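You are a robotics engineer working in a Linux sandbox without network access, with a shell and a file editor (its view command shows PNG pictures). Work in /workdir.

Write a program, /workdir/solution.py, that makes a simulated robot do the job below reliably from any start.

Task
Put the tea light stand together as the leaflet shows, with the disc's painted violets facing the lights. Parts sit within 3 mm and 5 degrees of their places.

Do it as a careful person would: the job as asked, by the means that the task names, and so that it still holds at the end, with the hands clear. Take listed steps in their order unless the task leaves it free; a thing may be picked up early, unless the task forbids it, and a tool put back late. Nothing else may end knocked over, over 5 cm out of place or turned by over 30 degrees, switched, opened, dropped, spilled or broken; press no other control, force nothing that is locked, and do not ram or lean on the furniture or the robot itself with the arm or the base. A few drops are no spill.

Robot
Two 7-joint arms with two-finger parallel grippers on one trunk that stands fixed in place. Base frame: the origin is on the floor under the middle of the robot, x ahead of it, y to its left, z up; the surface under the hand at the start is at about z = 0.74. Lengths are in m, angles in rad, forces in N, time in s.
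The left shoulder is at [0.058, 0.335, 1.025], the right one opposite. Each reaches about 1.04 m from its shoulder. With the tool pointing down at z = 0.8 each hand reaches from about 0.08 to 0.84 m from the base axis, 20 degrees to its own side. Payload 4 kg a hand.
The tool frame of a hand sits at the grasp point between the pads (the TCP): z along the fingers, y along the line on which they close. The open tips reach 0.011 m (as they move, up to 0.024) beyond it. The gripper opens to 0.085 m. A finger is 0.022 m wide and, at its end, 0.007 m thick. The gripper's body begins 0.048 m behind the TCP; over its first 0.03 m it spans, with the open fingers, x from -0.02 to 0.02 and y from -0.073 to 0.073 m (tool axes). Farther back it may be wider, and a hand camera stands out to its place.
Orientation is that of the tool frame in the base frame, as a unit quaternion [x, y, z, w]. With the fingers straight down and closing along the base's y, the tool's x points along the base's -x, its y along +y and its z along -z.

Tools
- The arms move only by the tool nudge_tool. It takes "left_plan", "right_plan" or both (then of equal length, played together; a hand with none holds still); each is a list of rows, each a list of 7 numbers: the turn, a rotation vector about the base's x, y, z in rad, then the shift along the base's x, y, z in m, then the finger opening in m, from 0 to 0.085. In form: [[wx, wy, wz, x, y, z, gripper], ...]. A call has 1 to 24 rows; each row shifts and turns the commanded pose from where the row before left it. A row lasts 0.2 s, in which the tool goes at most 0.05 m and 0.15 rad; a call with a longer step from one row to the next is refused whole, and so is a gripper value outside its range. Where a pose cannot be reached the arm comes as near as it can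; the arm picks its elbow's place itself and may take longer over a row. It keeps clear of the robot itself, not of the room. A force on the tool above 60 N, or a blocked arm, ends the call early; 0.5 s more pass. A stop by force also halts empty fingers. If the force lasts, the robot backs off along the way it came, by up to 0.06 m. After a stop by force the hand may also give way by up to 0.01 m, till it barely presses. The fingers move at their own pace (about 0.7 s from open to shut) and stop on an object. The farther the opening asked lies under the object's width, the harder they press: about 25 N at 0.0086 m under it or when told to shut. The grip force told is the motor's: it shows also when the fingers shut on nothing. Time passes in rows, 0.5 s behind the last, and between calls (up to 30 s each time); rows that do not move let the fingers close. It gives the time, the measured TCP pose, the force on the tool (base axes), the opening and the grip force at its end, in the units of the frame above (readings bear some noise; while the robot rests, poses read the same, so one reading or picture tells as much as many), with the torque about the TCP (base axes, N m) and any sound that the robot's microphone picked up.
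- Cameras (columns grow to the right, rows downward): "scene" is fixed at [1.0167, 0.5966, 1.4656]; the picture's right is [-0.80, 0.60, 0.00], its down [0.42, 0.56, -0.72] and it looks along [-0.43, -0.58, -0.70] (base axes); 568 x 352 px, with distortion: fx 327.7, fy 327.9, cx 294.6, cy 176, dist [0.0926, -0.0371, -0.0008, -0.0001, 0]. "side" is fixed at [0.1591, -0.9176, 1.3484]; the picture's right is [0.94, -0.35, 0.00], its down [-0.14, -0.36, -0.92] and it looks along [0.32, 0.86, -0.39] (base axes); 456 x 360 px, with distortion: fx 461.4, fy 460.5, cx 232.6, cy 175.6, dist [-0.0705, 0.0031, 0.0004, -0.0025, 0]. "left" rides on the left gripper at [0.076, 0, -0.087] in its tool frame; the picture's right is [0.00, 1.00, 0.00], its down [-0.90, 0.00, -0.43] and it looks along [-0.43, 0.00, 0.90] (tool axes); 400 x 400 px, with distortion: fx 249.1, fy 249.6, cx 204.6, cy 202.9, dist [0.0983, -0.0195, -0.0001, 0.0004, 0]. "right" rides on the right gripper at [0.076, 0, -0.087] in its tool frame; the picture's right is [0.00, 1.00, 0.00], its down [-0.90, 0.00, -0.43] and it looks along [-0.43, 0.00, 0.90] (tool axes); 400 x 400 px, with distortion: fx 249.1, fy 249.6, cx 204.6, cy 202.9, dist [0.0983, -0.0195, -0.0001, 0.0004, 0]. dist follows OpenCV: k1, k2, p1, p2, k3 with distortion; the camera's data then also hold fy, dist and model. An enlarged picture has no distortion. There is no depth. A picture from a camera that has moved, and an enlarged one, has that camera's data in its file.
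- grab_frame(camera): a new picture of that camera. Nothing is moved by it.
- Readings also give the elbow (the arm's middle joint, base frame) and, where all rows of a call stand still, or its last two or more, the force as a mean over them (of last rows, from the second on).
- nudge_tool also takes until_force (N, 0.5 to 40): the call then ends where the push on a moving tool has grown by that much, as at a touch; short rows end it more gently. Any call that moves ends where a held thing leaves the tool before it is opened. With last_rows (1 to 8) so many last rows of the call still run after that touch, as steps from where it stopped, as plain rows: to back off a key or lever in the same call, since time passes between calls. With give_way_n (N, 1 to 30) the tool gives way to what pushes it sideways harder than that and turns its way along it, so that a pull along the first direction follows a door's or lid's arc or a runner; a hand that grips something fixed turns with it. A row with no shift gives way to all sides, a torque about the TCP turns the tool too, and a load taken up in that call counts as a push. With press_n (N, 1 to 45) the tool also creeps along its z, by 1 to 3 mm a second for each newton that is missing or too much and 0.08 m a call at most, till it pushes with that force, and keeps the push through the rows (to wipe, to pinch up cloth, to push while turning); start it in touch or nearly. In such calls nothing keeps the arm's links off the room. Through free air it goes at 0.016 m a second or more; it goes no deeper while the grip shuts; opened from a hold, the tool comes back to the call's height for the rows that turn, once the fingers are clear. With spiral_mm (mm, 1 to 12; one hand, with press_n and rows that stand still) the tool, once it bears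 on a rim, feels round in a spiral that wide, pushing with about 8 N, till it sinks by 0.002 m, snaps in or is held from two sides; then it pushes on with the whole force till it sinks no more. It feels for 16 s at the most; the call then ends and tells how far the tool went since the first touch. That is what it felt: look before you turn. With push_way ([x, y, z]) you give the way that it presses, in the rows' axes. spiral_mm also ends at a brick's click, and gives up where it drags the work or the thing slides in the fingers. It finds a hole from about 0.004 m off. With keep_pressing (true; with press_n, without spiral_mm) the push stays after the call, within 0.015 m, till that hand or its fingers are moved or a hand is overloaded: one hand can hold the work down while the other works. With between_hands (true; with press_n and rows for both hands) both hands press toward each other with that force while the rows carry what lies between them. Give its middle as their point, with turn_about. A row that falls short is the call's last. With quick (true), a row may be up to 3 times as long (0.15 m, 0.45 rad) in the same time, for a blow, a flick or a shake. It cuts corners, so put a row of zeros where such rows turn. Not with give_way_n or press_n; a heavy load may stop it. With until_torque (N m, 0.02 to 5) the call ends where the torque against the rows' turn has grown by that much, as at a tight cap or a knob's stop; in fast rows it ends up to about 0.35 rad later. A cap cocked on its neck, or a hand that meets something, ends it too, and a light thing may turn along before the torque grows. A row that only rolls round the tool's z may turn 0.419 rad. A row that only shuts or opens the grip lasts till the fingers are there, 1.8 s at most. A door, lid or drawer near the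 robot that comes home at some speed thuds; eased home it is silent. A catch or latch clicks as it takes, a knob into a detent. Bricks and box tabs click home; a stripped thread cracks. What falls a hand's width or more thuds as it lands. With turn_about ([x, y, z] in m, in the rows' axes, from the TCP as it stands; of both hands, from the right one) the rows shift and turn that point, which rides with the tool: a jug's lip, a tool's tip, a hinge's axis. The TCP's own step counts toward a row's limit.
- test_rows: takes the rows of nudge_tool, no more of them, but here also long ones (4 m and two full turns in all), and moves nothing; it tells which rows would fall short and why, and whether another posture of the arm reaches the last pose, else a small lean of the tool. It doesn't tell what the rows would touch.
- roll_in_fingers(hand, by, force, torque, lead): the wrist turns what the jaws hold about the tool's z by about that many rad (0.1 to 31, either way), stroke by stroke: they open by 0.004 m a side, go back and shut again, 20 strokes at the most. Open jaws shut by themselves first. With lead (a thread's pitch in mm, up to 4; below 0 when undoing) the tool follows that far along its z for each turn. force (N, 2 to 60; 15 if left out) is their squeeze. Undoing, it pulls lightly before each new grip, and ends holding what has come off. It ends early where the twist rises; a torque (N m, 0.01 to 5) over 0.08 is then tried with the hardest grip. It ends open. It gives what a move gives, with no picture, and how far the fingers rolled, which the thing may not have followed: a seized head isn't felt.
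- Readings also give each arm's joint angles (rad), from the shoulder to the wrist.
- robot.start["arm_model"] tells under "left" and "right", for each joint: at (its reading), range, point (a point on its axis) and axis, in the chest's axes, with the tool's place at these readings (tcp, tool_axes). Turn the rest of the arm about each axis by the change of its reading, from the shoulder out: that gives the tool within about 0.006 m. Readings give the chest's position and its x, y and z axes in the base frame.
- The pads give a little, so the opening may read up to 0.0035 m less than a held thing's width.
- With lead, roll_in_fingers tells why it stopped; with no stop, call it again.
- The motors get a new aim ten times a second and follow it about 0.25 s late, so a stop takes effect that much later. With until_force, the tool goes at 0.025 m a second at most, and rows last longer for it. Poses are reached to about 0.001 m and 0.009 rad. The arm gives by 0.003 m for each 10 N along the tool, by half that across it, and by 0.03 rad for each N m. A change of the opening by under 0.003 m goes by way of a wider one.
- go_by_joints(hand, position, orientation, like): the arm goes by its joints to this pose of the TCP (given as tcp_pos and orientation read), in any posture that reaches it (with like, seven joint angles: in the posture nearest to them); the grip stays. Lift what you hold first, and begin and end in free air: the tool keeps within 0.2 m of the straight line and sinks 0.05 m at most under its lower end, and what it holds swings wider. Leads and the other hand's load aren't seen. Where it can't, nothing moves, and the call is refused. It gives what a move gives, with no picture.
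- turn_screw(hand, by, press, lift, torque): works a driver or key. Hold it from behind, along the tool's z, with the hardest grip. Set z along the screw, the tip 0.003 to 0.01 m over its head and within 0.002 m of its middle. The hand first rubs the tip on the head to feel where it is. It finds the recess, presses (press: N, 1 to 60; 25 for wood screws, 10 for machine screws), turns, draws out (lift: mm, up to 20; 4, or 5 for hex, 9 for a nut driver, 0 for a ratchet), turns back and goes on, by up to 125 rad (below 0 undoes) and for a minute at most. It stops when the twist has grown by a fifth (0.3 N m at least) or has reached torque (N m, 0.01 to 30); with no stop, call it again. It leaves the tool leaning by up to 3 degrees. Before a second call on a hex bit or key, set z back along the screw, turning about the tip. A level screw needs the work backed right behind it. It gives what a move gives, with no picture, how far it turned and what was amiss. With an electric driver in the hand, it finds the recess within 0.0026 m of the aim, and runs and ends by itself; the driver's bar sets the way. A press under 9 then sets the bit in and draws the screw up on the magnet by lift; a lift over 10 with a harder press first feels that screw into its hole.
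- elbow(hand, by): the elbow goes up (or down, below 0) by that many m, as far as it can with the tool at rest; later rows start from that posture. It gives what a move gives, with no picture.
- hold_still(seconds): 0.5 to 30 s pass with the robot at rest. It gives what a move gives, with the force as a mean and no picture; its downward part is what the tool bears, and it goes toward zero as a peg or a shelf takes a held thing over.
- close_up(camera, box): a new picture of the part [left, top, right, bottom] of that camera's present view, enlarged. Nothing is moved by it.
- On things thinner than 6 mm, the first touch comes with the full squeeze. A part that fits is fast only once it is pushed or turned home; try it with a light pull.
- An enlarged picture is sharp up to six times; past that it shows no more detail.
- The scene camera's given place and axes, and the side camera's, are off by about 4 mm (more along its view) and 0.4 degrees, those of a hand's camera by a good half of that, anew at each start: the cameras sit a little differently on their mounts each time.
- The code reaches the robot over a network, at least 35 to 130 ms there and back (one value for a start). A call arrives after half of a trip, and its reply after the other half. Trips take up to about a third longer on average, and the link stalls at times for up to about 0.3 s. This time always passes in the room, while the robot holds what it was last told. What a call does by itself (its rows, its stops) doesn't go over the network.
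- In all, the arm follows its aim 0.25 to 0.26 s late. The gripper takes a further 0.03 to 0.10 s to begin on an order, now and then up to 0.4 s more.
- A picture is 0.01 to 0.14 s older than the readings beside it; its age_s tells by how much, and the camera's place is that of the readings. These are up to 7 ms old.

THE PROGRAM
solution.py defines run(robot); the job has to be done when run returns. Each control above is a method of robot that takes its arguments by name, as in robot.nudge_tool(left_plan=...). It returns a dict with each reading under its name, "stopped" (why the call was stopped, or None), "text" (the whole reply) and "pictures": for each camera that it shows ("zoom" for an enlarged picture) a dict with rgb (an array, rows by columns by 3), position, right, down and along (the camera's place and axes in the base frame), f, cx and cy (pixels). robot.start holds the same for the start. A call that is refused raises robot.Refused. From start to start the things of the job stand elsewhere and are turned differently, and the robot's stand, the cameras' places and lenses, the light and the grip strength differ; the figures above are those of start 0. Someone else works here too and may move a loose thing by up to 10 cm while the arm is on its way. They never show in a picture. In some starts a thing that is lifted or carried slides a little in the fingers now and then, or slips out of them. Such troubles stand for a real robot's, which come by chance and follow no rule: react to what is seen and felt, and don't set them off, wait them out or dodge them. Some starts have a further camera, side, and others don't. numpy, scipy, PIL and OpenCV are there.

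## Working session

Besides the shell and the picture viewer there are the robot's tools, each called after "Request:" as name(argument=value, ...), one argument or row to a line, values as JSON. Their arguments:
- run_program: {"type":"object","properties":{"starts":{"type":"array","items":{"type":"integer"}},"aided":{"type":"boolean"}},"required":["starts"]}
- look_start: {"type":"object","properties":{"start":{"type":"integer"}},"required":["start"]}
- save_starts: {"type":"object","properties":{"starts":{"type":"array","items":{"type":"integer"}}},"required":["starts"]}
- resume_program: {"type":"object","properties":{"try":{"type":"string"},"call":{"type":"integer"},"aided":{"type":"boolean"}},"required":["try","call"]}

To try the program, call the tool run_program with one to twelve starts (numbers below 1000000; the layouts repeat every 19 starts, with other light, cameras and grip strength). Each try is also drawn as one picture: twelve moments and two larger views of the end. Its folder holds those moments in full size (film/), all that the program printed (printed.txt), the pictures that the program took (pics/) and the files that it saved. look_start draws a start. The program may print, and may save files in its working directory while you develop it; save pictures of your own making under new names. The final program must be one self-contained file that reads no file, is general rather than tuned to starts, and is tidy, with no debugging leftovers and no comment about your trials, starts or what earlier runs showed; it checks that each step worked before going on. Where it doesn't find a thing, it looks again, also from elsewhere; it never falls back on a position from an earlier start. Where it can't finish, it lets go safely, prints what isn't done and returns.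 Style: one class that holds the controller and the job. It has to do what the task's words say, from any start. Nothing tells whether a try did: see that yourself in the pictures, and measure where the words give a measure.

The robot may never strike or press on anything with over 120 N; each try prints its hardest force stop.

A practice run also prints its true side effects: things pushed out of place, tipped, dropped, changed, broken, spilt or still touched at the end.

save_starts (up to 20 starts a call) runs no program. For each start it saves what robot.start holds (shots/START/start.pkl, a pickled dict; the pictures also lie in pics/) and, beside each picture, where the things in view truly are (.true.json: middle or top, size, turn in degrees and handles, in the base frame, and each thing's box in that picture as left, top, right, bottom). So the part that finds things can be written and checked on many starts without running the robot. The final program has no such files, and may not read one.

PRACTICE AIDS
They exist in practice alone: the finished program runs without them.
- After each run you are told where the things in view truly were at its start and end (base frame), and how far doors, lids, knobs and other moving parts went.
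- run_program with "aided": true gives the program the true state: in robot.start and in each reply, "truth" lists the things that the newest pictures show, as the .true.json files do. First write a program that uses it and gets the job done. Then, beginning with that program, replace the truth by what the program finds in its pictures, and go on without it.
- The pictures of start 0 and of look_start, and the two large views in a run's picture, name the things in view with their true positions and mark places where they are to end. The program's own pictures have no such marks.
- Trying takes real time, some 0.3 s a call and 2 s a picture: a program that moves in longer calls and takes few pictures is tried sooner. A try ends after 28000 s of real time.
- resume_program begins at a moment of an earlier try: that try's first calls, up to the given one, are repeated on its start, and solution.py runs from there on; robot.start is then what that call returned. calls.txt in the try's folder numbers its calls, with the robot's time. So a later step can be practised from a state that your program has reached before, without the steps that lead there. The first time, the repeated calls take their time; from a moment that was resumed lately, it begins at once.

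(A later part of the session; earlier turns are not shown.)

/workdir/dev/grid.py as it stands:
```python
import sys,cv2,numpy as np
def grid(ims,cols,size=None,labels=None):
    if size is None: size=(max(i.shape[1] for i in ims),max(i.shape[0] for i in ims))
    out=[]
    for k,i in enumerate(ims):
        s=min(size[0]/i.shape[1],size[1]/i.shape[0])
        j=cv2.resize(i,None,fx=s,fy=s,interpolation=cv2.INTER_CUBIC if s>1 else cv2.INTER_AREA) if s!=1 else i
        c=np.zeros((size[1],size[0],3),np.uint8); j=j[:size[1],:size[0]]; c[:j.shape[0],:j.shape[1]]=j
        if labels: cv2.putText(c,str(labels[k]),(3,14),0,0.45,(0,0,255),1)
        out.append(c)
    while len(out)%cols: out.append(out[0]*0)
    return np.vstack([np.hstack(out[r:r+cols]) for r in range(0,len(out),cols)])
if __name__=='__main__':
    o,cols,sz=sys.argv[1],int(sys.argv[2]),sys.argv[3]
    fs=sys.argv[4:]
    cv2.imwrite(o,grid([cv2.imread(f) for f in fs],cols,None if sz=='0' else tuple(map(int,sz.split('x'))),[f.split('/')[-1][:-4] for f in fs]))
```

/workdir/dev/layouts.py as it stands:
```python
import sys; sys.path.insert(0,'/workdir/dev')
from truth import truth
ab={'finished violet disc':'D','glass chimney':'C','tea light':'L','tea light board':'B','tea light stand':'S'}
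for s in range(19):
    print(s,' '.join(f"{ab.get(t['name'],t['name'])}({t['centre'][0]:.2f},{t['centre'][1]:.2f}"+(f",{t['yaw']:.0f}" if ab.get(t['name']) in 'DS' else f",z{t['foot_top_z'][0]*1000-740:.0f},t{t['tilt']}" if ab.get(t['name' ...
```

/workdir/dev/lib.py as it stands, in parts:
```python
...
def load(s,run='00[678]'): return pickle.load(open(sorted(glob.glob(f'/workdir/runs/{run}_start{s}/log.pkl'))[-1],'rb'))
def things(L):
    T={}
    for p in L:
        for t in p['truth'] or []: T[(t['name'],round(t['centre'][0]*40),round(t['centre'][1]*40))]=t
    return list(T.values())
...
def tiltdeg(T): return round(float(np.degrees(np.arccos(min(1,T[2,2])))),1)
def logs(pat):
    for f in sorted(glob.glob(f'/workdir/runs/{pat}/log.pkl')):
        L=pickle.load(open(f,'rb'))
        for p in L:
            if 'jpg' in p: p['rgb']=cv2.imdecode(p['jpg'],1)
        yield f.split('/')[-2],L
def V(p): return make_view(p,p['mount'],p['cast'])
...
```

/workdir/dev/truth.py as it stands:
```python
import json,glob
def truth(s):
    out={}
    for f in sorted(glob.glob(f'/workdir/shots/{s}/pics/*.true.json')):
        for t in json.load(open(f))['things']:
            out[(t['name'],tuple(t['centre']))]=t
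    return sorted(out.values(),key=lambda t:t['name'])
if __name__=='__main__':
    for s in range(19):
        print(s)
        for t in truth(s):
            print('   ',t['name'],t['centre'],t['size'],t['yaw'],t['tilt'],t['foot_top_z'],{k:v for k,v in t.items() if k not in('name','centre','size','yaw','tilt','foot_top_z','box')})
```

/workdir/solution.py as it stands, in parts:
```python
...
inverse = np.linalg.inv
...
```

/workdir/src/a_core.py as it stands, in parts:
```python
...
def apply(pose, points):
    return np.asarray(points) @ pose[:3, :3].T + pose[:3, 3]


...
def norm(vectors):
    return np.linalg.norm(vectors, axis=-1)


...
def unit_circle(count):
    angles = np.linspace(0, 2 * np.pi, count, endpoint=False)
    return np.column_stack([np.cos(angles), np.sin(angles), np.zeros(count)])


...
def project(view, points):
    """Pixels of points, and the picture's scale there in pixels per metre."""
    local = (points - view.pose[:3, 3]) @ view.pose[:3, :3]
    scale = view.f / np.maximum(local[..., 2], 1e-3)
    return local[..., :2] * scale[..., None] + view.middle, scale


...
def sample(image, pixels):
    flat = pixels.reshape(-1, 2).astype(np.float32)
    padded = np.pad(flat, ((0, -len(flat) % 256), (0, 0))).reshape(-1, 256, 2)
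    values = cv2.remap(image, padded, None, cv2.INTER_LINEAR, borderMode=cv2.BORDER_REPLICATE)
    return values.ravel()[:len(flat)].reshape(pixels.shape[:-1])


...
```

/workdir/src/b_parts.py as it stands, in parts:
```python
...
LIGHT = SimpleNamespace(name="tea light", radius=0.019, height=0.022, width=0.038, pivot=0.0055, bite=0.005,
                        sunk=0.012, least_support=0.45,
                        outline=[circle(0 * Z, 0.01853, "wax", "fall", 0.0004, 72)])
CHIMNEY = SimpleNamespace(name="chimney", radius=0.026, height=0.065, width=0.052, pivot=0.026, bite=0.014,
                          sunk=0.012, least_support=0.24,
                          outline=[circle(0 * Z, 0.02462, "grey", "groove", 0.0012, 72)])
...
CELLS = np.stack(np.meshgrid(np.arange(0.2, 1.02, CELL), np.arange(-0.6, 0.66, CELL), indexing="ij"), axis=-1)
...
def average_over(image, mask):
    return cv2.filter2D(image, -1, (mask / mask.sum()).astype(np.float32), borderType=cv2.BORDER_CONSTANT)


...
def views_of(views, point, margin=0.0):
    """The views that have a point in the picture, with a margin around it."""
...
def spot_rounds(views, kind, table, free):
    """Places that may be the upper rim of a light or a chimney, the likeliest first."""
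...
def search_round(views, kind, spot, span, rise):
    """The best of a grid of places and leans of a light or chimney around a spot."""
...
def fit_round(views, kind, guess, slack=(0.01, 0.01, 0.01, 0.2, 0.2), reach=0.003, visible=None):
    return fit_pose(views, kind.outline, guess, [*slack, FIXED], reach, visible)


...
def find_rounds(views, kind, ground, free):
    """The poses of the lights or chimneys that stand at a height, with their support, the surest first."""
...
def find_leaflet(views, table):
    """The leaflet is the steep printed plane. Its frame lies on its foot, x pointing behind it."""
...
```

```bash
cd /workdir && cat dev/exp_core.py dev/lib.py dev/t16.py
```

```text
import pickle
np.set_printoptions(precision=4, suppress=True, linewidth=200)
POSTURE = [0.1, 0.5, -0.3, 1.15, 0.15, 1.5, 1.2]
def wrist_of(hand, tool):
    return apply(tool, -WRIST_TO_TCP * Z) - SHOULDER[hand]
class Exp:
    def __init__(self, robot):
        self.robot = robot; self.readings = robot.start
        self.opening = dict.fromkeys(SIDE, OPEN)
        self.bias = dict.fromkeys(SIDE, (np.zeros(3), np.eye(3)))
        self.mount = dict.fromkeys(SIDE, np.eye(4)); self.cast = dict.fromkeys(SIDE, np.ones(3))
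        self.log = []; self.truth = robot.start.get('truth')
    def raw(self, hand):
        return frame(self.readings[f"{hand}_tcp_pos"], Rotation.from_quat(self.readings[f"{hand}_orientation"]).as_rotvec())
    def tool(self, hand):
        pose = self.raw(hand); pose[:3, 3] += self.bias[hand][0]; pose[:3, :3] = self.bias[hand][1] @ pose[:3, :3]
        return pose
    def play(self, hand, rows, **k):
        for i in range(0, len(rows), 24):
            self.readings = self.robot.nudge_tool(**{f"{hand}_plan": [[*map(float, r), self.opening[hand]] for r in rows[i:i + 24]]}, **k)
            if self.readings['stopped']: break
        return self.readings['stopped']
    def rows_to(self, hand, goal, step):
        start = self.tool(hand)
        (y0, t0), (y1, t1) = yaw_and_tilt(start), yaw_and_tilt(goal)
        mid = y0 + SIDE[hand] * self.readings[f"{hand}_joint angles"][6] + azimuth(wrist_of(hand, goal)) - azimuth(wrist_of(hand, start))
        y1 = mid + wrap(y1 - mid)
        d = goal[:3, 3] - start[:3, 3]
        n = int(max(1, np.ceil(norm(d) / step), np.ceil((abs(y1 - y0) + norm(t1 - t0)) / .14)))
        P = [tool_pose(0 * Z, y0 + (y1 - y0) * k / n, t0 + (t1 - t0) * k / n) for k in range(n + 1)]
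        return [[*rotation_vector(b @ a.T), *(d / n)] for a, b in zip(P, P[1:])]
    def move(self, hand, goal, step=0.04, within=0.01, **k):
        for i in range(5):
            st = self.play(hand, self.rows_to(hand, goal, step) + ([] if k else [[0] * 6]), **k)
            if st: return st
            now = self.tool(hand)
            if norm(now[:3, 3] - goal[:3, 3]) < within and norm(rotation_vector(now @ inverse(goal))) < max(0.01, 5 * within): break
    def grip(self, hand, opening):
        self.opening[hand] = opening; return self.play(hand, [[0] * 6] * 2)
    def zoom(self, hand, box, tag=''):
        r = self.robot.close_up(camera=hand, box=[int(round(b)) for b in box]); p = dict(r['pictures']['zoom'])
        seen = camera_pose(p) @ inverse(CAMERA); raw = self.raw(hand)
        self.bias[hand] = (seen[:3, 3] - raw[:3, 3], seen[:3, :3] @ raw[:3, :3].T)
        p.update(tag=tag, cam=hand, truth=r.get('truth'), box=box, tools={h: self.tool(h) for h in SIDE}, widths={h: self.readings[h + '_width'] for h in SIDE}, mount=self.mount[hand], cast=self.cast[hand])
        self.log.append(p); self.pic = p
        if r.get('truth'): self.seen = r['truth']
        return make_view(p, self.mount[hand], self.cast[hand])
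    def look(self, hand, point, radius, tag=''):
        v = apply(inverse(self.tool(hand) @ CAMERA @ self.mount[hand]), point); x = v[:2] / v[2]; r2 = x @ x
        u = x * (1 + .0983 * r2 - .0195 * r2 * r2) * 249.3 + [204.6, 202.9]; hw = radius / v[2] * 249.3
        return self.zoom(hand, np.clip([*(u - hw), *(u + hw)], 0, 400), tag)
    def setup(self):
        for h, s in SIDE.items():
            g = tool_pose([.5, .25 * s, 1.07], s * np.pi / 2)
            self.readings = self.robot.go_by_joints(hand=h, position=g[:3, 3].tolist(), orientation=Rotation.from_matrix(g[:3, :3]).as_quat().tolist(), like=POSTURE)
            self.mount[h], sup = fit_mount([self.zoom(h, b, 'finger') for b in ([20, 230, 150, 360], [255, 230, 385, 360])])
            self.zoom(h, [0, 0, 400, 400], 'full'); self.cast[h] = colour_cast([self.pic], .74)
    def T(self, name, near=None):
        r = self.robot.grab_frame(camera='scene') if False else None
        ts = [t for t in (self.readings.get('truth') or self.seen) if t['name'] == name]
        if near is not None: ts.sort(key=lambda t: norm(np.array(t['centre']) - near))
        return ts
    def tell(self, what, hand, name):
        t = self.T(name, self.tool(hand)[:3, 3]); r = self.readings
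        t = t[0] if t else None
        print(what, 'tcp', self.tool(hand)[:3, 3], 'w', r[hand + '_width'], r[hand + '_gripper_force'], 'F', r[hand + '_wrist_force'], r['stopped'], t and (t['centre'], t['yaw'], t['tilt'], t['foot_top_z']))
    def save(self): pickle.dump(self.log, open('log.pkl', 'wb'))
import sys,glob,pickle,os
sys.path.insert(0,'/workdir/dev')
from grid import grid
for f in sorted(glob.glob('/workdir/src/[ab]_*.py')): exec(compile(open(f).read(),f,'exec'))
np.set_printoptions(precision=2,suppress=True,linewidth=170)
STARTS=[*range(95,114),77777,45,1000,2]
def load(s,run='00[678]'): return pickle.load(open(sorted(glob.glob(f'/workdir/runs/{run}_start{s}/log.pkl'))[-1],'rb'))
def things(L):
    T={}
    for p in L:
        for t in p['truth'] or []: T[(t['name'],round(t['centre'][0]*40),round(t['centre'][1]*40))]=t
    return list(T.values())
def stand_truth(L):
    t=[t for t in things(L) if t['name']=='tea light stand'][0]
    return frame([*t['centre'][:2],.77],np.radians(t['yaw'])*Z)
def draw(p,v,pose,features,col=(0,0,255),im=None,k=2):
    if im is None: im=cv2.resize(p['rgb'][:,:,::-1],None,fx=k,fy=k,interpolation=cv2.INTER_CUBIC)
    for f in features:
        for u in project(v,apply(pose,f.points))[0]: cv2.circle(im,tuple(np.clip(np.round(((u+.5)*k-.5)*16),-1e6,1e6).astype(int).tolist()),20,col,-1,cv2.LINE_AA,4)
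    return im
def prep(s):
    L=load(s); mount,cast=pickle.load(open(f'/workdir/dev/cal{s}.pkl','rb'))
    for p in L: p['v']=make_view(p,mount[p['cam']],cast[p['cam']])
    return L,[p['v'] for p in L if p['tag']=='survey']
def tiltdeg(T): return round(float(np.degrees(np.arccos(min(1,T[2,2])))),1)
def logs(pat):
    for f in sorted(glob.glob(f'/workdir/runs/{pat}/log.pkl')):
        L=pickle.load(open(f,'rb'))
        for p in L:
            if 'jpg' in p: p['rgb']=cv2.imdecode(p['jpg'],1)
        yield f.split('/')[-2],L
def V(p): return make_view(p,p['mount'],p['cast'])
def tr(p,name,near=None):
    ts=[t for t in p['truth'] if t['name']==name]
    if near is not None: ts.sort(key=lambda t:norm(np.subtract(t['centre'],near)))
    return ts[0] if ts else None
def disc_truth(p):
    t=tr(p,'finished violet disc'); return frame(t['centre'],np.radians(t['yaw'])*Z)@frame(turn=np.radians(t['tilt']-90)*X)
def stand_of(p):
    t=tr(p,'tea light stand'); return frame([*t['centre'][:2],.77],np.radians(t['yaw'])*Z)
def out(ims,cols,sz,labels=None): cv2.imwrite('/workdir/dev/a.png',grid(ims,cols,(sz,sz),labels))
exec(open('/workdir/dev/lib.py').read())
import time
ims=[]
for n,L in logs('013*'):
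    r=[]
    for i in (26,28,30,33):
        T=L[i]['tools']['left']; P=fit_held_disc([V(L[i]),V(L[i+1])],T,T@frame(.026*Z)); r.append(f"{(1e3*apply(inverse(T),P[:3,3]))[::2].round(1)}/{(1e3*apply(inverse(T),disc_truth(L[i])[:3,3]))[::2].round(0)}")
    S=[V(p) for p in L if p['tag']=='survey']
    print(n,*r, find_stand(S,.74,1) is not None, find_disc(S,.74,1) is not None)
    for kind,name in((LIGHT,'tea light'),(CHIMNEY,'glass chimney')):
        t=time.time(); F=find_rounds(S,kind,.74,1)
        print('   ',name,[(round(1e3*min(norm((P[:3,3]-t['centre'])[:2]) for t in things(L) if t['name']==name)),round(float(s),2)) for P,s in F],round(time.time()-t,1))
    room=bare_table(S,.74); g=mosaic(S,lambda v:np.exp(v.grey)/3-30,.74)
    im=np.dstack([g,g*.6+np.clip(room/.04,0,1)*100,g*.8]); ims.append(np.uint8(np.clip(im,0,255))[::-1,::-1])
cv2.imwrite('/workdir/dev/a.png',grid(ims,4,(400,262)))
```

```bash
cd /workdir && cat > dev/t17.py <<'E'
exec(open('/workdir/dev/lib.py').read())
for n,L in list(logs('013*'))[:3]:
    S=[V(p) for p in L if p['tag']=='survey']
    print(n,[t['centre'] for t in things(L) if t['name']=='tea light'], L[-1]['cast'])
    for spot in spot_rounds(S,LIGHT,.74,1):
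        near=views_of(S,spot,0.01)
        if near:
            pose,sup=fit_round(near,LIGHT,search_round(near,LIGHT,spot,.01,.008))
            spots = apply(pose, np.vstack([radius * unit_circle(12) for radius in (0.008, 0.012, 0.015)]))
            lilac, grey = np.swapaxes([[sample(image, project(view, spots)[0]) for image in (view.lilac, view.grey)] for view in near], 0, 1)
            print('  ',pose[:3,3].round(3)*1000,sup,100*np.median(lilac,axis=1),100*grey.std(axis=1))
E
python3 dev/t17.py; cat dev/exp4.py; python3 dev/layouts.py
```

```text
013_start0 [[0.48, -0.057, 0.751], [0.65, -0.155, 0.756]] [1.02 1.02 0.97]
   [ 994. -576.  759.] [0.] [-3.25] [0.35]
   [1009.  644.  771.] [0.] [-0.09] [0.57]
   [998. 195. 775.] [0.47 0.11 0.   0.  ] [20.07 15.52 -0.46 -0.43] [15.46 27.05 44.07  9.34]
   [1002.  156.  775.] [0. 0. 0.] [-0.55 -0.48 -0.48] [33.78  0.48  0.89]
   [999. 286. 771.] [0. 0.] [-0.53 -0.5 ] [5.8  0.26]
   [1007.  238.  777.] [0.   0.03 0.51] [-0.54 -0.57 19.7 ] [ 0.81 30.95 16.12]
   [1002.  108.  775.] [0. 0. 0.] [-0.58 -0.43 -0.52] [4.83 0.58 0.58]
   [1002.   76.  775.] [0. 0. 0.] [-0.49 -0.42 -0.57] [0.52 0.52 0.53]
013_start1 [[0.573, -0.199, 0.76], [0.668, 0.136, 0.751]] [1.   1.03 0.97]
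   [1014. -596.  775.] [0.] [-0.12] [6.05]
   [1014.  652.  775.] [0.] [-0.07] [8.47]
   [1014. -139.  774.] [0.   0.31 0.03] [0.57 9.31 0.6 ] [10.99  7.57 11.91]
   [1009.   50.  762.] [0.   0.35] [-0.33  5.66] [10.42 18.71]
   [994. 183. 775.] [0. 0. 0. 0.] [-0.33 -1.41 -3.39 -0.28] [ 0.78 13.33  6.38  5.68]
   [999.  14. 775.] [0. 0.] [-0.36 -0.33] [0.38 0.76]
   [996. -16. 771.] [0. 0.] [-0.31 -0.38] [6.26 5.46]
   [999. 207. 759.] [0. 0. 0.] [-0.33 -0.23 -3.56] [8.   0.66 0.3 ]
013_start12 [[0.699, -0.281, 0.751], [0.484, -0.122, 0.751]] [1.02 1.02 0.96]
   [1004. -588.  771.] [0.] [-3.39] [0.25]
   [1012.  637.  771.] [0.] [-0.61] [6.86]
   [1004.  341.  759.] [0.] [-0.45] [0.55]
   [1012.  206.  775.] [0. 0. 0.] [-3.44 -3.3  -0.37] [10.97 10.76  6.48]
   [1002.  498.  763.] [0.] [-0.35] [0.31]
   [1007. -467.  775.] [0.] [-0.26] [2.82]
   [998. 125. 765.] [0.   0.   0.18] [-0.55 -0.46 -3.25] [14.56  6.35 12.28]
   [1014.  192.  775.] [0. 0. 0. 0.] [-3.56 -3.26 -0.67 -3.46] [12.15 11.29 15.77  5.98]

def run(robot):
    e = Exp(robot)
    try: job(e)
    finally: e.save()
def job(e):
    T0 = {n: [t for t in e.truth if t['name'] == n] for n in {t['name'] for t in e.truth}}
    park = {h: tool_pose([.45, .38 * s, 1.07], s * np.pi / 2, -.3 * Y) for h, s in SIDE.items()}
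    for h, g in park.items():
        e.readings = e.robot.go_by_joints(hand=h, position=g[:3, 3].tolist(), orientation=Rotation.from_matrix(g[:3, :3]).as_quat().tolist(), like=POSTURE)
    for h in ('right', 'left'):
        s = SIDE[h]; P = []
        for x, y, t in ((.45, .38, .3), (.52, .21, .45), (.45, .04, .3), (.52, -.10, .45)):
            e.move(h, tool_pose([x, y * s, 1.07], s * np.pi / 2, -t * Y))
            for b in ([0, 20, 220, 240], [180, 20, 400, 240]): e.zoom(h, b, 'survey'); P.append(e.pic)
            if y == .04:
                e.mount[h], sup = fit_mount([e.zoom(h, b, 'finger') for b in ([20, 230, 150, 360], [255, 230, 385, 360])]); print(round(sup, 2), end=' ')
        e.cast[h] = colour_cast(P, .74)
        for p in P: p['mount'] = e.mount[h]; p['cast'] = e.cast[h]
        if h == 'right': e.move(h, park[h])
    t = T0['tea light stand'][0]; S = frame([*t['centre'][:2], .77], np.radians(t['yaw']) * Z); c = S[:3, 3]
    az = azimuth(c - SHOULDER['left']); V = []
    for th in (1.6, 4.0):
        e.move('left', tool_pose(c + .16 * Z, az + th)); V.append(e.look('left', c, .115, 'stand'))
    S, sup = fit_stand(V, S, .005); sy = azimuth(S[:3, 0])
    N = 'finished violet disc'; d = T0[N][0]; c = np.array(d['centre']); dy = np.radians(d['yaw'])
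    D = frame(c, dy * Z) @ frame(turn=np.radians(3) * X)
    for th in (np.pi / 2 + .6, -np.pi / 2 + .6):
        e.move(h, tool_pose(c + .12 * Z, dy + th)); e.look(h, c + .01 * Z, .085, 'disc')
    goal = S @ frame(SLOT + .041 * Z)
    flip = max((0, np.pi), key=lambda f: min(abs(wrap(dy + f - azimuth(c - SHOULDER['left']))), abs(wrap(sy + f - azimuth(S[:3, 3] - SHOULDER['left'])))))
    G = tool_pose(.026 * Z, flip); h = 'left'
    def two(tag):
        e.zoom(h, [145, 80, 265, 200], tag); e.zoom(h, [145, 280, 265, 400], tag)
    e.grip(h, .04)
    e.move(h, shifted(D @ G, .09 * Z), within=.001)
    e.move(h, D @ G, .02, within=.001); two('between')
    e.grip(h, 0); two('shut')
    e.move(h, shifted(D @ G, .034 * Z), .015); two('lifted')
    e.move(h, shifted(goal @ G, .034 * Z), .03, within=.001); two('over'); e.look(h, S[:3, 3], .115, 'stand hover')
    e.move(h, shifted(goal @ G, .023 * Z), .015, within=.0005)
    e.move(h, shifted(goal @ G, -.004 * Z), .0012, until_force=3); two('in')
    e.grip(h, .03); two('released')
    e.move(h, shifted(e.tool(h), .1 * Z), .02); e.grip(h, OPEN); c = goal[:3, 3]
    for th in sorted((np.pi / 2 + .6, -np.pi / 2 + .6, np.pi / 2 - .6, -np.pi / 2 - .6), key=lambda th: (sy + th - az) % (2 * np.pi)):
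        if abs(wrap(sy + th - az)) > .5:
            e.move(h, tool_pose(c + .12 * Z, sy + th)); e.look(h, c + .01 * Z, .085, 'disc placed'); e.look(h, S[:3, 3], .115, 'stand after')
0 D(0.72,0.40,-94) C(0.75,-0.06,z9,t0) C(0.57,-0.03,z0,t0) L(0.48,-0.06,z0,t0) L(0.65,-0.15,z-1,t17) B(0.71,-0.05) S(0.66,0.17,-140) set()
1 D(0.60,0.30,-108) C(0.41,-0.09,z0,t0) C(0.59,-0.31,z0,t0) L(0.57,-0.20,z9,t0) L(0.67,0.14,z0,t0) B(0.61,-0.15) S(0.47,0.07,174) set()
2 D(0.57,0.41,-87) C(0.62,-0.15,z-2,t16) C(0.40,-0.02,z0,t0) L(0.47,0.03,z-3,t30) L(0.58,-0.23,z0,t0) B(0.56,-0.05) S(0.51,0.20,-50) {'tea light leaflet'}
3 D(0.56,0.31,-91) C(0.42,-0.02,z0,t0) C(0.48,-0.30,z0,t0) L(0.56,-0.04,z-3,t20) L(0.68,-0.31,z0,t0) B(0.56,-0.15) S(0.55,0.12,-100) {'tea light leaflet'}
4 D(0.62,0.36,-92) C(0.64,-0.09,z9,t0) C(0.43,-0.05,z0,t0) L(0.68,-0.17,z9,t0) L(0.51,-0.20,z-5,t30) B(0.58,-0.11) S(0.59,0.19,9) {'tea light leaflet'}
5 D(0.60,0.35,-89) C(0.49,-0.04,z0,t0) C(0.60,-0.23,z0,t0) L(0.51,-0.23,z0,t0) L(0.68,-0.14,z9,t0) B(0.62,-0.09) S(0.45,0.16,-35) {'tea light leaflet'}
6 D(0.64,0.26,-59) C(0.49,-0.14,z0,t0) C(0.68,-0.37,z0,t0) L(0.70,-0.15,z9,t0) L(0.77,-0.36,z0,t0) B(0.66,-0.20) S(0.56,0.06,148) set()
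7 D(0.56,0.32,-90) C(0.65,-0.23,z-2,t17) C(0.46,-0.18,z-1,t15) L(0.46,-0.07,z-2,t16) L(0.57,-0.30,z0,t0) B(0.56,-0.15) S(0.54,0.12,-66) {'tea light leaflet'}
8 D(0.53,0.29,-81) C(0.51,-0.30,z0,t0) C(0.41,-0.23,z0,t0) L(0.37,-0.12,z0,t0) L(0.59,-0.31,z0,t0) B(0.56,-0.15) S(0.48,0.12,160) {'tea light leaflet', 'brush box'}
9 D(0.55,0.25,-72) C(0.47,-0.32,z0,t0) C(0.40,-0.18,z0,t0) L(0.48,-0.25,z9,t0) L(0.36,-0.07,z0,t0) B(0.56,-0.20) S(0.57,0.04,-75) set()
10 D(0.67,0.40,-92) C(0.71,0.00,z9,t0) C(0.74,-0.15,z-2,t16) L(0.62,0.02,z-2,t21) L(0.62,-0.06,z-3,t21) B(0.71,-0.04) S(0.61,0.17,-178) set()
11 D(0.53,0.29,-76) C(0.40,0.12,z0,t0) C(0.58,-0.18,z9,t0) L(0.63,-0.10,z9,t0) L(0.43,-0.02,z0,t0) B(0.56,-0.15) S(0.56,0.07,-95) {'tea light leaflet'}
12 D(0.64,0.30,-81) C(0.62,-0.27,z-1,t11) C(0.79,-0.18,z0,t0) L(0.70,-0.28,z0,t0) L(0.48,-0.12,z0,t0) B(0.66,-0.15) S(0.60,0.08,-139) set()
13 D(0.58,0.41,-82) C(0.44,0.08,z0,t0) C(0.48,-0.06,z0,t0) L(0.86,-0.14,z0,t0) L(0.61,0.00,z9,t0) B(0.61,-0.05) S(0.53,0.24,-160) {'tea light leaflet'}
14 D(0.58,0.36,-87) C(0.59,-0.04,z9,t0) C(0.39,-0.08,z0,t0) L(0.46,0.16,z0,t0) L(0.62,-0.15,z9,t0) B(0.61,-0.10) S(0.60,0.16,-87) {'tea light leaflet'}
15 D(0.66,0.36,-90) C(0.68,-0.13,z9,t0) C(0.52,0.02,z0,t0) L(0.68,-0.27,z0,t0) L(0.49,-0.10,z0,t0) B(0.66,-0.10) S(0.63,0.18,79) set()
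16 D(0.68,0.29,-63) C(0.55,-0.10,z0,t0) C(0.50,-0.18,z0,t0) L(0.57,0.17,z0,t0) L(0.68,-0.31,z0,t0) B(0.70,-0.15) S(0.63,0.05,16) set()
17 D(0.56,0.24,-107) C(0.39,-0.23,z0,t0) C(0.69,-0.23,z0,t0) L(0.50,-0.33,z0,t0) L(0.38,-0.14,z0,t0) B(0.56,-0.20) S(0.52,0.04,-33) {'tea light leaflet', 'brush box'}
18 D(0.57,0.35,-90) C(0.40,0.15,z0,t0) C(0.39,0.00,z0,t0) L(0.56,-0.00,z-5,t29) L(0.69,-0.26,z0,t0) B(0.56,-0.10) S(0.55,0.15,-84) {'tea light leaflet'}
```

```bash
cd /workdir && sed -i 's/borderType=cv2.BORDER_CONSTANT)/borderType=cv2.BORDER_REPLICATE)/' src/b_parts.py && cat > dev/t18.py <<'E'
exec(open('/workdir/dev/lib.py').read())
import time
for n,L in logs('013*'):
    S=[V(p) for p in L if p['tag']=='survey']
    t=time.time(); lf=find_leaflet(S,.74); t1=time.time()-t
    loc=apply(inverse(lf.pose),np.dstack([CELLS,np.full(CELLS.shape[:2],.74)]))
    free=~((loc[...,0]>0)&(np.abs(loc[...,1])<lf.half_width-.03))
    print(n,round(t1,1),round(lf.half_width,3),lf.pose[:3,3])
    for kind,name in((LIGHT,'tea light'),(CHIMNEY,'glass chimney')):
        t=time.time(); F=find_rounds(S,kind,.74,free)
        print('   ',name,[(round(1e3*min(norm((P[:3,3]-t['centre'])[:2]) for t in things(L) if t['name']==name)),round(float(s),2),tiltdeg(P)) for P,s in F],round(time.time()-t,1))
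E
python3 dev/t18.py; cat dev/exp1.py dev/exp3.py
```

```text
013_start0 0.4 0.24 [0.85 0.17 0.74]
    tea light [(4, 0.96, 17.6), (0, 0.82, 3.9)] 1.1
    glass chimney [(1, 0.85, 0.3), (0, 0.82, 0.3), (180, 0.34, 26.7), (259, 0.31, 22.6)] 1.0
013_start1 0.3 0.221 [0.72 0.13 0.74]
    tea light [(1, 0.97, 1.2), (1, 0.96, 1.7)] 0.9
    glass chimney [(2, 0.92, 1.3), (1, 0.83, 0.5)] 0.9
013_start12 0.3 0.222 [0.74 0.19 0.74]
    tea light [(2, 1.0, 1.1), (1, 0.85, 2.7)] 1.0
    glass chimney [(2, 0.88, 0.4), (8, 0.87, 11.0), (311, 0.25, 28.3)] 0.9
013_start13 0.3 0.237 [0.74 0.19 0.74]
    tea light [(1, 0.98, 2.0), (4, 0.9, 1.0)] 1.0
    glass chimney [(0, 0.92, 0.0), (1, 0.87, 0.3)] 1.0
013_start18 0.3 0.218 [0.7  0.15 0.74]
    tea light [(2, 0.91, 1.1), (5, 0.85, 29.0)] 1.0
    glass chimney [(1, 0.83, 0.7), (1, 0.57, 0.1), (147, 0.33, 20.9)] 1.0
013_start4 0.3 0.234 [0.75 0.11 0.74]
    tea light [(4, 0.83, 2.1), (6, 0.81, 29.2)] 1.1
    glass chimney [(0, 0.77, 0.7), (2, 0.75, 1.1), (351, 0.42, 17.7), (483, 0.28, 26.0), (235, 0.27, 29.2)] 1.0
013_start6 0.3 0.224 [0.8  0.05 0.74]
    tea light [(2, 0.98, 1.4), (2, 0.77, 1.4)] 1.0
    glass chimney [(1, 0.88, 0.3), (2, 0.86, 0.4), (617, 0.26, 28.8)] 1.0
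013_start8 0.3 0.235 [0.7  0.04 0.74]
    tea light [(2, 1.0, 2.7), (1, 0.93, 1.9)] 0.9
    glass chimney [(1, 0.95, 0.6), (1, 0.94, 0.6)] 0.9

def run(robot):
    e = Exp(robot)
    try: job(e)
    finally: e.save()
def job(e):
    T0 = {n: [t for t in e.truth if t['name'] == n] for n in {t['name'] for t in e.truth}}
    e.setup()
    park = {h: tool_pose([.36, .42 * s, 1.07], s * 2.0) for h, s in SIDE.items()}
    e.move('right', park['right'])
    t = T0['tea light stand'][0]; S = frame([*t['centre'][:2], .77], np.radians(t['yaw']) * Z); c = S[:3, 3]
    az = azimuth(c - SHOULDER['left']); V = []
    for th in (1.6, 4.0):
        e.move('left', tool_pose(c + .16 * Z, az + th)); V.append(e.look('left', c, .115, 'stand'))
    S, sup = fit_stand(V, S, .005); sy = azimuth(S[:3, 0]); print('stand', S[:3, 3], np.degrees(sy), sup)
    def best_yaw(h, p, yaws):
        return max(yaws, key=lambda y: abs(wrap(y - azimuth(p - SHOULDER[h]))))
    N = 'finished violet disc'; d = T0[N][0]; c = np.array(d['centre']); dy = np.radians(d['yaw'])
    D = frame(c, dy * Z) @ frame(turn=np.radians(3) * X)
    goal = S @ frame(SLOT + .04 * Z)
    flip = max((0, np.pi), key=lambda f: min(abs(wrap(dy + f - azimuth(c - SHOULDER['left']))), abs(wrap(sy + f - azimuth(S[:3, 3] - SHOULDER['left'])))))
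    G = tool_pose(.055 * Z, flip); h = 'left'
    e.grip(h, .04)
    e.move(h, shifted(D @ G, .07 * Z), within=.001); e.look(h, c + .03 * Z, .07, 'disc above')
    e.move(h, D @ G, .02, within=.001); e.tell('at disc', h, N)
    e.grip(h, .012); e.look(h, c + .03 * Z, .07, 'disc between'); e.grip(h, 0); e.look(h, c + .03 * Z, .07, 'disc shut'); e.tell('shut', h, N)
    print(e.readings['text'][:1500])
    e.move(h, shifted(D @ G, .06 * Z), .015); e.look(h, apply(e.tool(h), .03 * Z), .07, 'disc lifted'); e.tell('lifted', h, N)
    e.move(h, shifted(goal @ G, .06 * Z), .03, within=.001); e.look(h, apply(e.tool(h), .03 * Z), .07, 'disc over'); e.tell('over', h, N)
    e.move(h, shifted(goal @ G, .025 * Z), .015, within=.0004); e.look(h, apply(e.tool(h), .07 * Z), .09, 'disc hover'); e.tell('hover', h, N)
    e.move(h, shifted(goal @ G, -.004 * Z), .003, until_force=4); e.look(h, apply(e.tool(h), .07 * Z), .09, 'disc in'); e.tell('in', h, N)
    e.grip(h, .03); e.look(h, apply(e.tool(h), .07 * Z), .09, 'disc released'); e.tell('released', h, N)
    e.move(h, shifted(e.tool(h), .1 * Z), .02); e.grip(h, OPEN); e.move(h, park[h])
    h = 'right'
    for N, kind, depth, width in (('tea light', LIGHT, -.0145, .06), ('glass chimney', CHIMNEY, .004, .075)):
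        for t, rec in zip(T0[N], RECESSES):
            c = np.array([*t['centre'][:2], t['foot_top_z'][1]])
            e.grip(h, width); V = []
            az = azimuth(c - SHOULDER[h])
            for th in (-1.4, -3.0):
                e.move(h, tool_pose([*c[:2], .93], az + th)); V.append(e.look(h, c, .05, N))
            P, sup = fit_round(V, kind, frame(c)); print(N, c, P[:3, 3], P[:3, 2], sup)
            c[:2] = P[:2, 3]
            g = tool_pose(c - depth * Z, az - 3.0)
            e.move(h, shifted(g, .04 * Z), within=.001); e.move(h, g, .015, within=.0005)
            e.grip(h, 0); e.look(h, c, .045, 'shut'); e.tell('shut', h, N)
            held = lambda: apply(e.tool(h), -depth * Z)
            e.move(h, tool_pose([*c[:2], .96], az - 3.0), .03); e.look(h, held(), .045, 'lifted'); e.tell('lifted', h, N)
            q = apply(S, rec); y = best_yaw(h, q, [sy + np.pi / 2, sy - np.pi / 2][1:] if abs(wrap(sy - np.pi / 2 - azimuth(q - SHOULDER[h]))) > .4 else [sy, sy + np.pi])
            e.move(h, tool_pose([*q[:2], .96], y), .03); e.look(h, held(), .045, 'over'); e.tell('over', h, N)
            g = tool_pose(q + (kind.height - depth) * Z, y)
            e.move(h, shifted(g, .03 * Z), .02, within=.001); e.zoom(h, [0, 0, 400, 400], 'hover30')
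            e.move(h, shifted(g, .012 * Z), .02, within=.0004); e.zoom(h, [0, 0, 400, 400], 'hover12'); e.look(h, held(), .045, 'hover'); e.tell('hover', h, N)
            e.move(h, shifted(g, -.02 * Z), .003, until_force=4); e.look(h, held(), .045, 'in'); e.tell('in', h, N)
            e.grip(h, width); e.look(h, held(), .045, 'released'); e.tell('released', h, N); print('  goal', q)
            e.move(h, tool_pose([*q[:2], .93], y), .02); e.look(h, q, .06, 'after')

def run(robot):
    e = Exp(robot); f = open('trace.txt', 'w')
    T0 = {n: [t for t in e.truth if t['name'] == n] for n in {t['name'] for t in e.truth}}
    park = {h: tool_pose([.36, .42 * s, 1.07], s * 2.0) for h, s in SIDE.items()}
    for h, g in park.items():
        e.readings = robot.go_by_joints(hand=h, position=g[:3, 3].tolist(), orientation=Rotation.from_matrix(g[:3, :3]).as_quat().tolist(), like=POSTURE)
    def note(what, h, N):
        t = e.T(N, e.tool(h)[:3, 3])[0]; r = e.readings
        print(N[-5:], what, r['clock'], e.tool(h)[:3, 3].round(3), 'rel', (1e3 * apply(inverse(e.tool(h)), t['centre'])).round(0), t['tilt'], round(1e3 * (t['foot_top_z'][1] - t['foot_top_z'][0])), 'w', r[h + '_width'], r[h + '_gripper_force'], r['stopped'], [(k, v) for k, v in r.items() if 'sound' in k or 'hear' in k], file=f)
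    for N, depth, width in (('finished violet disc', .005, .04), ('tea light', -.0155, .06), ('glass chimney', .004, .075)):
        for t0 in T0.get(N, []):
            c = np.array(t0['centre']); h = 'left' if c[1] > 0 else 'right'
            if norm((c - SHOULDER[h])[:2]) > .68 or t0['tilt'] not in (0, 93): continue
            for k in range(3):
                t = e.T(N, c)[0]
                if norm(np.subtract(t['centre'], c)) > .003: print('MOVED', N, k, c, t, file=f)
                c = np.array(t['centre']); y = azimuth(c - SHOULDER[h]) + SIDE[h] * 1.6
                g = tool_pose([*c[:2], t['foot_top_z'][1] - depth], y) if 'disc' not in N else frame(c, np.radians(t['yaw']) * Z) @ frame(turn=np.radians(3) * X) @ tool_pose(.055 * Z, np.pi)
                e.move(h, shifted(g, [.2, .1, .045][k] * Z), within=.003)
            e.grip(h, width); e.move(h, g, .015, within=.001); e.grip(h, 0); note('shut', h, N)
            d = np.array([-.12, -.1 * SIDE[h], 0]); lost = False
            for what, p, st in [('lift', .02 * Z, .01), ('lift', .05 * Z, .015), ('lift', .1 * Z, .02), ('carry', .1 * Z + d / 2, .02), ('carry', .1 * Z + d, .02), ('back', .1 * Z + d / 2, .02), ('back', .1 * Z, .02), ('down', .03 * Z, .02)]:
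                st = e.move(h, shifted(g, p), st); note(what, h, N)
                if st: lost = True; break
            if lost:
                e.readings = robot.hold_still(seconds=3); note('LOST', h, N); print('   ', e.T(N, e.tool(h)[:3, 3])[0], file=f)
            else:
                e.move(h, shifted(g, .025 * Z), within=.0006); e.move(h, shifted(g, -.002 * Z), .003, until_force=4)
            e.grip(h, width); e.move(h, shifted(g, .2 * Z)); e.grip(h, OPEN); e.move(h, park[h])
    f.close()
```

```bash
cd /workdir; ls runs/010_start5 runs/010_start5/film; cat dev/show.py; python3 - <<'E'
exec(open('/workdir/dev/lib.py').read())
for n,L in logs('010_start5'):
    print([(i,p['tag']) for i,p in enumerate(L)])
E
```

```text
runs/010_start5:
calls.txt
film
film.png
log.pkl
pics
printed.txt
solution.py

runs/010_start5/film:
00_0s.png
01_23s.png
02_34s.png
03_52s.png
04_63s.png
05_80s.png
06_94s.png
07_110s.png
08_122s.png
09_145s.png
10_162s.png
11_189s.png
import sys,pickle,cv2,glob
sys.path.insert(0,'/workdir/dev')
from grid import grid
L=pickle.load(open(glob.glob(f'/workdir/runs/{sys.argv[1]}*/log.pkl')[0],'rb'))
sel=eval(sys.argv[2]) if len(sys.argv)>2 and sys.argv[2] else range(len(L)); sz=int(sys.argv[3]) if len(sys.argv)>3 else 200
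sel=[i for i in sel if i<len(L)]
cv2.imwrite('/workdir/dev/a.png',grid([L[i]['rgb'][:,:,::-1] for i in sel],min(len(sel),1600//sz),(sz,sz),[f"{i} {L[i]['tag']}" for i in sel]))
[(0, 'finger'), (1, 'finger'), (2, 'full'), (3, 'finger'), (4, 'finger'), (5, 'full'), (6, 'stand'), (7, 'stand'), (8, 'disc above'), (9, 'disc between'), (10, 'disc shut'), (11, 'disc lifted'), (12, 'disc over'), (13, 'disc hover'), (14, 'disc in'), (15, 'disc released'), (16, 'tea light'), (17, 'tea light'), (18, 'shut'), (19, 'lifted'), (20, 'over'), (21, 'hover30'), (22, 'hover12'), (23, 'hover'), (24, 'in'), (25, 'released'), (26, 'after'), (27, 'tea light'), (28, 'tea light'), (29, 'shut'), (30, 'lifted'), (31, 'over'), (32, 'hover30'), (33, 'hover12'), (34, 'hover'), (35, 'in'), (36, 'released'), (37, 'after'), (38, 'glass chimney'), (39, 'glass chimney'), (40, 'shut'), (41, 'lifted'), (42, 'over'), (43, 'hover30'), (44, 'hover12'), (45, 'hover'), (46, 'in'), (47, 'released'), (48, 'after'), (49, 'glass chimney'), (50, 'glass chimney'), (51, 'shut'), (52, 'lifted'), (53, 'over'), (54, 'hover30'), (55, 'hover12'), (56, 'hover'), (57, 'in'), (58, 'released'), (59, 'after')]
```

View /workdir/start0/pics/000_scene.png

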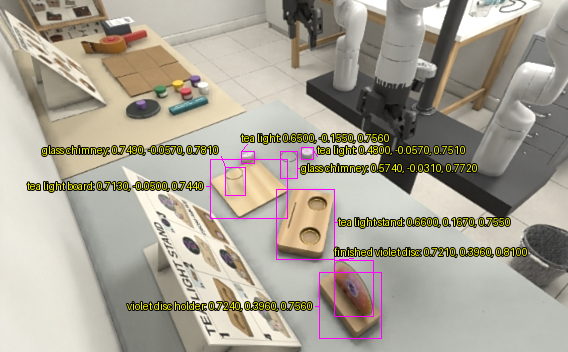

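```bash
cd /workdir && python3 dev/show.py 010_start5 '[16,17,18,19,21,22,24,25,26,38,39,40,41,42,43,44,45,46,47,48,53,56,57,59]' 260
```

```text
(no output)
```

View /workdir/dev/a.png

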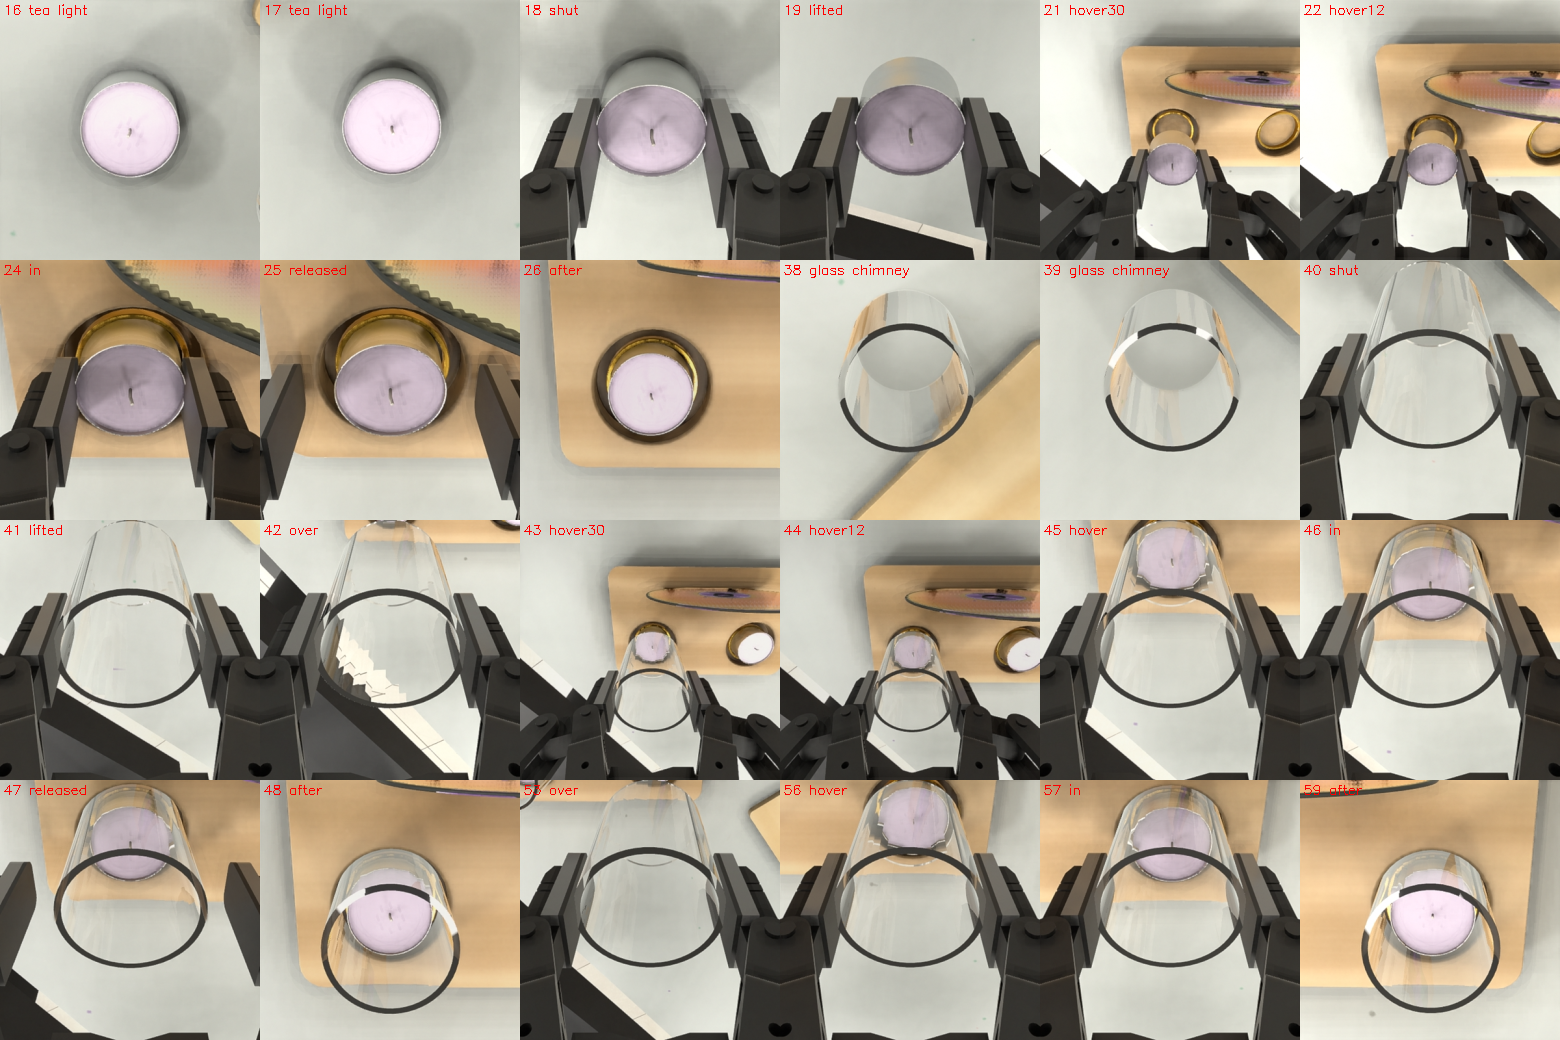

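```bash
cd /workdir && python3 - <<'E'
import pickle,glob,numpy as np
np.set_printoptions(precision=2,suppress=True,linewidth=170)
A=[]
for f in sorted(glob.glob('shots/*/start.pkl')):
    s=pickle.load(open(f,'rb')); A.append([*s['left_tcp_pos'],*s['right_tcp_pos'],*s['chest position']])
A=np.array(A); print(A.min(0),A.max(0))
m=s['arm_model']['left']; print([j['range'] for j in m['joints']] if 'joints' in m else m)
print(s.keys())
L=pickle.load(open('runs/013_start0/log.pkl','rb')); print({(p['tag'],p['rgb'].shape) for p in L})
E
tail -30 runs/013_start0/calls.txt | cut -c1-220
```

```text
[ 0.41  0.06  0.99  0.28 -0.59  0.99 -0.   -0.    1.02] [ 0.56  0.3   1.09  0.53 -0.08  1.09  0.    0.    1.03]
{'at': [0.08238, 0.30683, -0.53163, 1.39906, 0.15411, 1.47585, 2.53317], 'range': [[-3.05433, 3.05433], [-2.19911, 2.19911], [-3.05433, 3.05433], [0.03491, 2.53073], [-3.05433, 3.05433], [-2.04204, 2.04204], [-3.05433, 3.05433]], 'point': [[0.06, 0.33, -0.1284], [0.0604, 0.3354, 0.0], [0.1243, 0.3365, 0.2006], [0.1841, 0.326, 0.4021], [0.3509, 0.2023, 0.3835], [0.4374, 0.1419, 0.3736], [0.4375, 0.1416, 0.2062]], 'axis': [[0.0, 0.0, -1.0], [0.0822, 0.9966, 0.0], [0.3011, -0.0248, 0.9533], [0.5525, 0.8194, -0.1531], [0.8173, -0.5686, -0.0937], [0.5711, 0.8209, -0.0003], [0.0009, -0.0009, -1.0]], 'slides': [False, False, False, False, False, False, False], 'tcp': [0.4376, 0.1415, 0.0641], 'tool_axes': [[-1.0, -0.0007, -0.0009], [-0.0007, 1.0, -0.0009], [0.0009, -0.0009, -1.0]]}
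dict_keys(['stopped', 'text', 'clock', 'left_tcp_pos', 'left_orientation', 'left_wrist_force', 'left_ft_torque', 'left_width', 'left_gripper_force', 'left_joint angles', 'left_elbow', 'right_tcp_pos', 'right_orientation', 'right_wrist_force', 'right_ft_torque', 'right_width', 'right_gripper_force', 'right_joint angles', 'right_elbow', 'chest position', 'chest axes', 'pictures', 'arm_model'])
{('lifted', (400, 400, 3)), ('survey', (400, 400, 3)), ('between', (400, 400, 3)), ('disc', (400, 400, 3)), ('shut', (400, 400, 3)), ('released', (400, 400, 3)), ('stand hover', (400, 400, 3)), ('disc placed', (400, 400, 3)), ('stand after', (400, 400, 3)), ('finger', (400, 400, 3)), ('in', (400, 400, 3)), ('over', (400, 400, 3)), ('stand', (400, 400, 3))}
48 52.5 s nudge_tool
49 52.6 s close_up
50 52.8 s close_up
51 55.4 s nudge_tool
52 56.4 s nudge_tool
53 56.5 s close_up
54 56.8 s close_up
55 56.9 s close_up
56 58.0 s nudge_tool
57 59.0 s nudge_tool
58 60.0 s nudge_tool
59 61.0 s nudge_tool
60 62.1 s nudge_tool
61 67.2 s nudge_tool
62 67.3 s close_up
63 67.4 s close_up
64 68.7 s nudge_tool
65 68.8 s close_up
66 68.9 s close_up
67 70.7 s nudge_tool
68 72.3 s nudge_tool
69 76.4 s nudge_tool
70 76.5 s close_up
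71 76.6 s close_up
72 79.2 s nudge_tool
73 79.4 s close_up
74 79.5 s close_up
75 83.1 s nudge_tool
76 83.2 s close_up
77 83.4 s close_up
```

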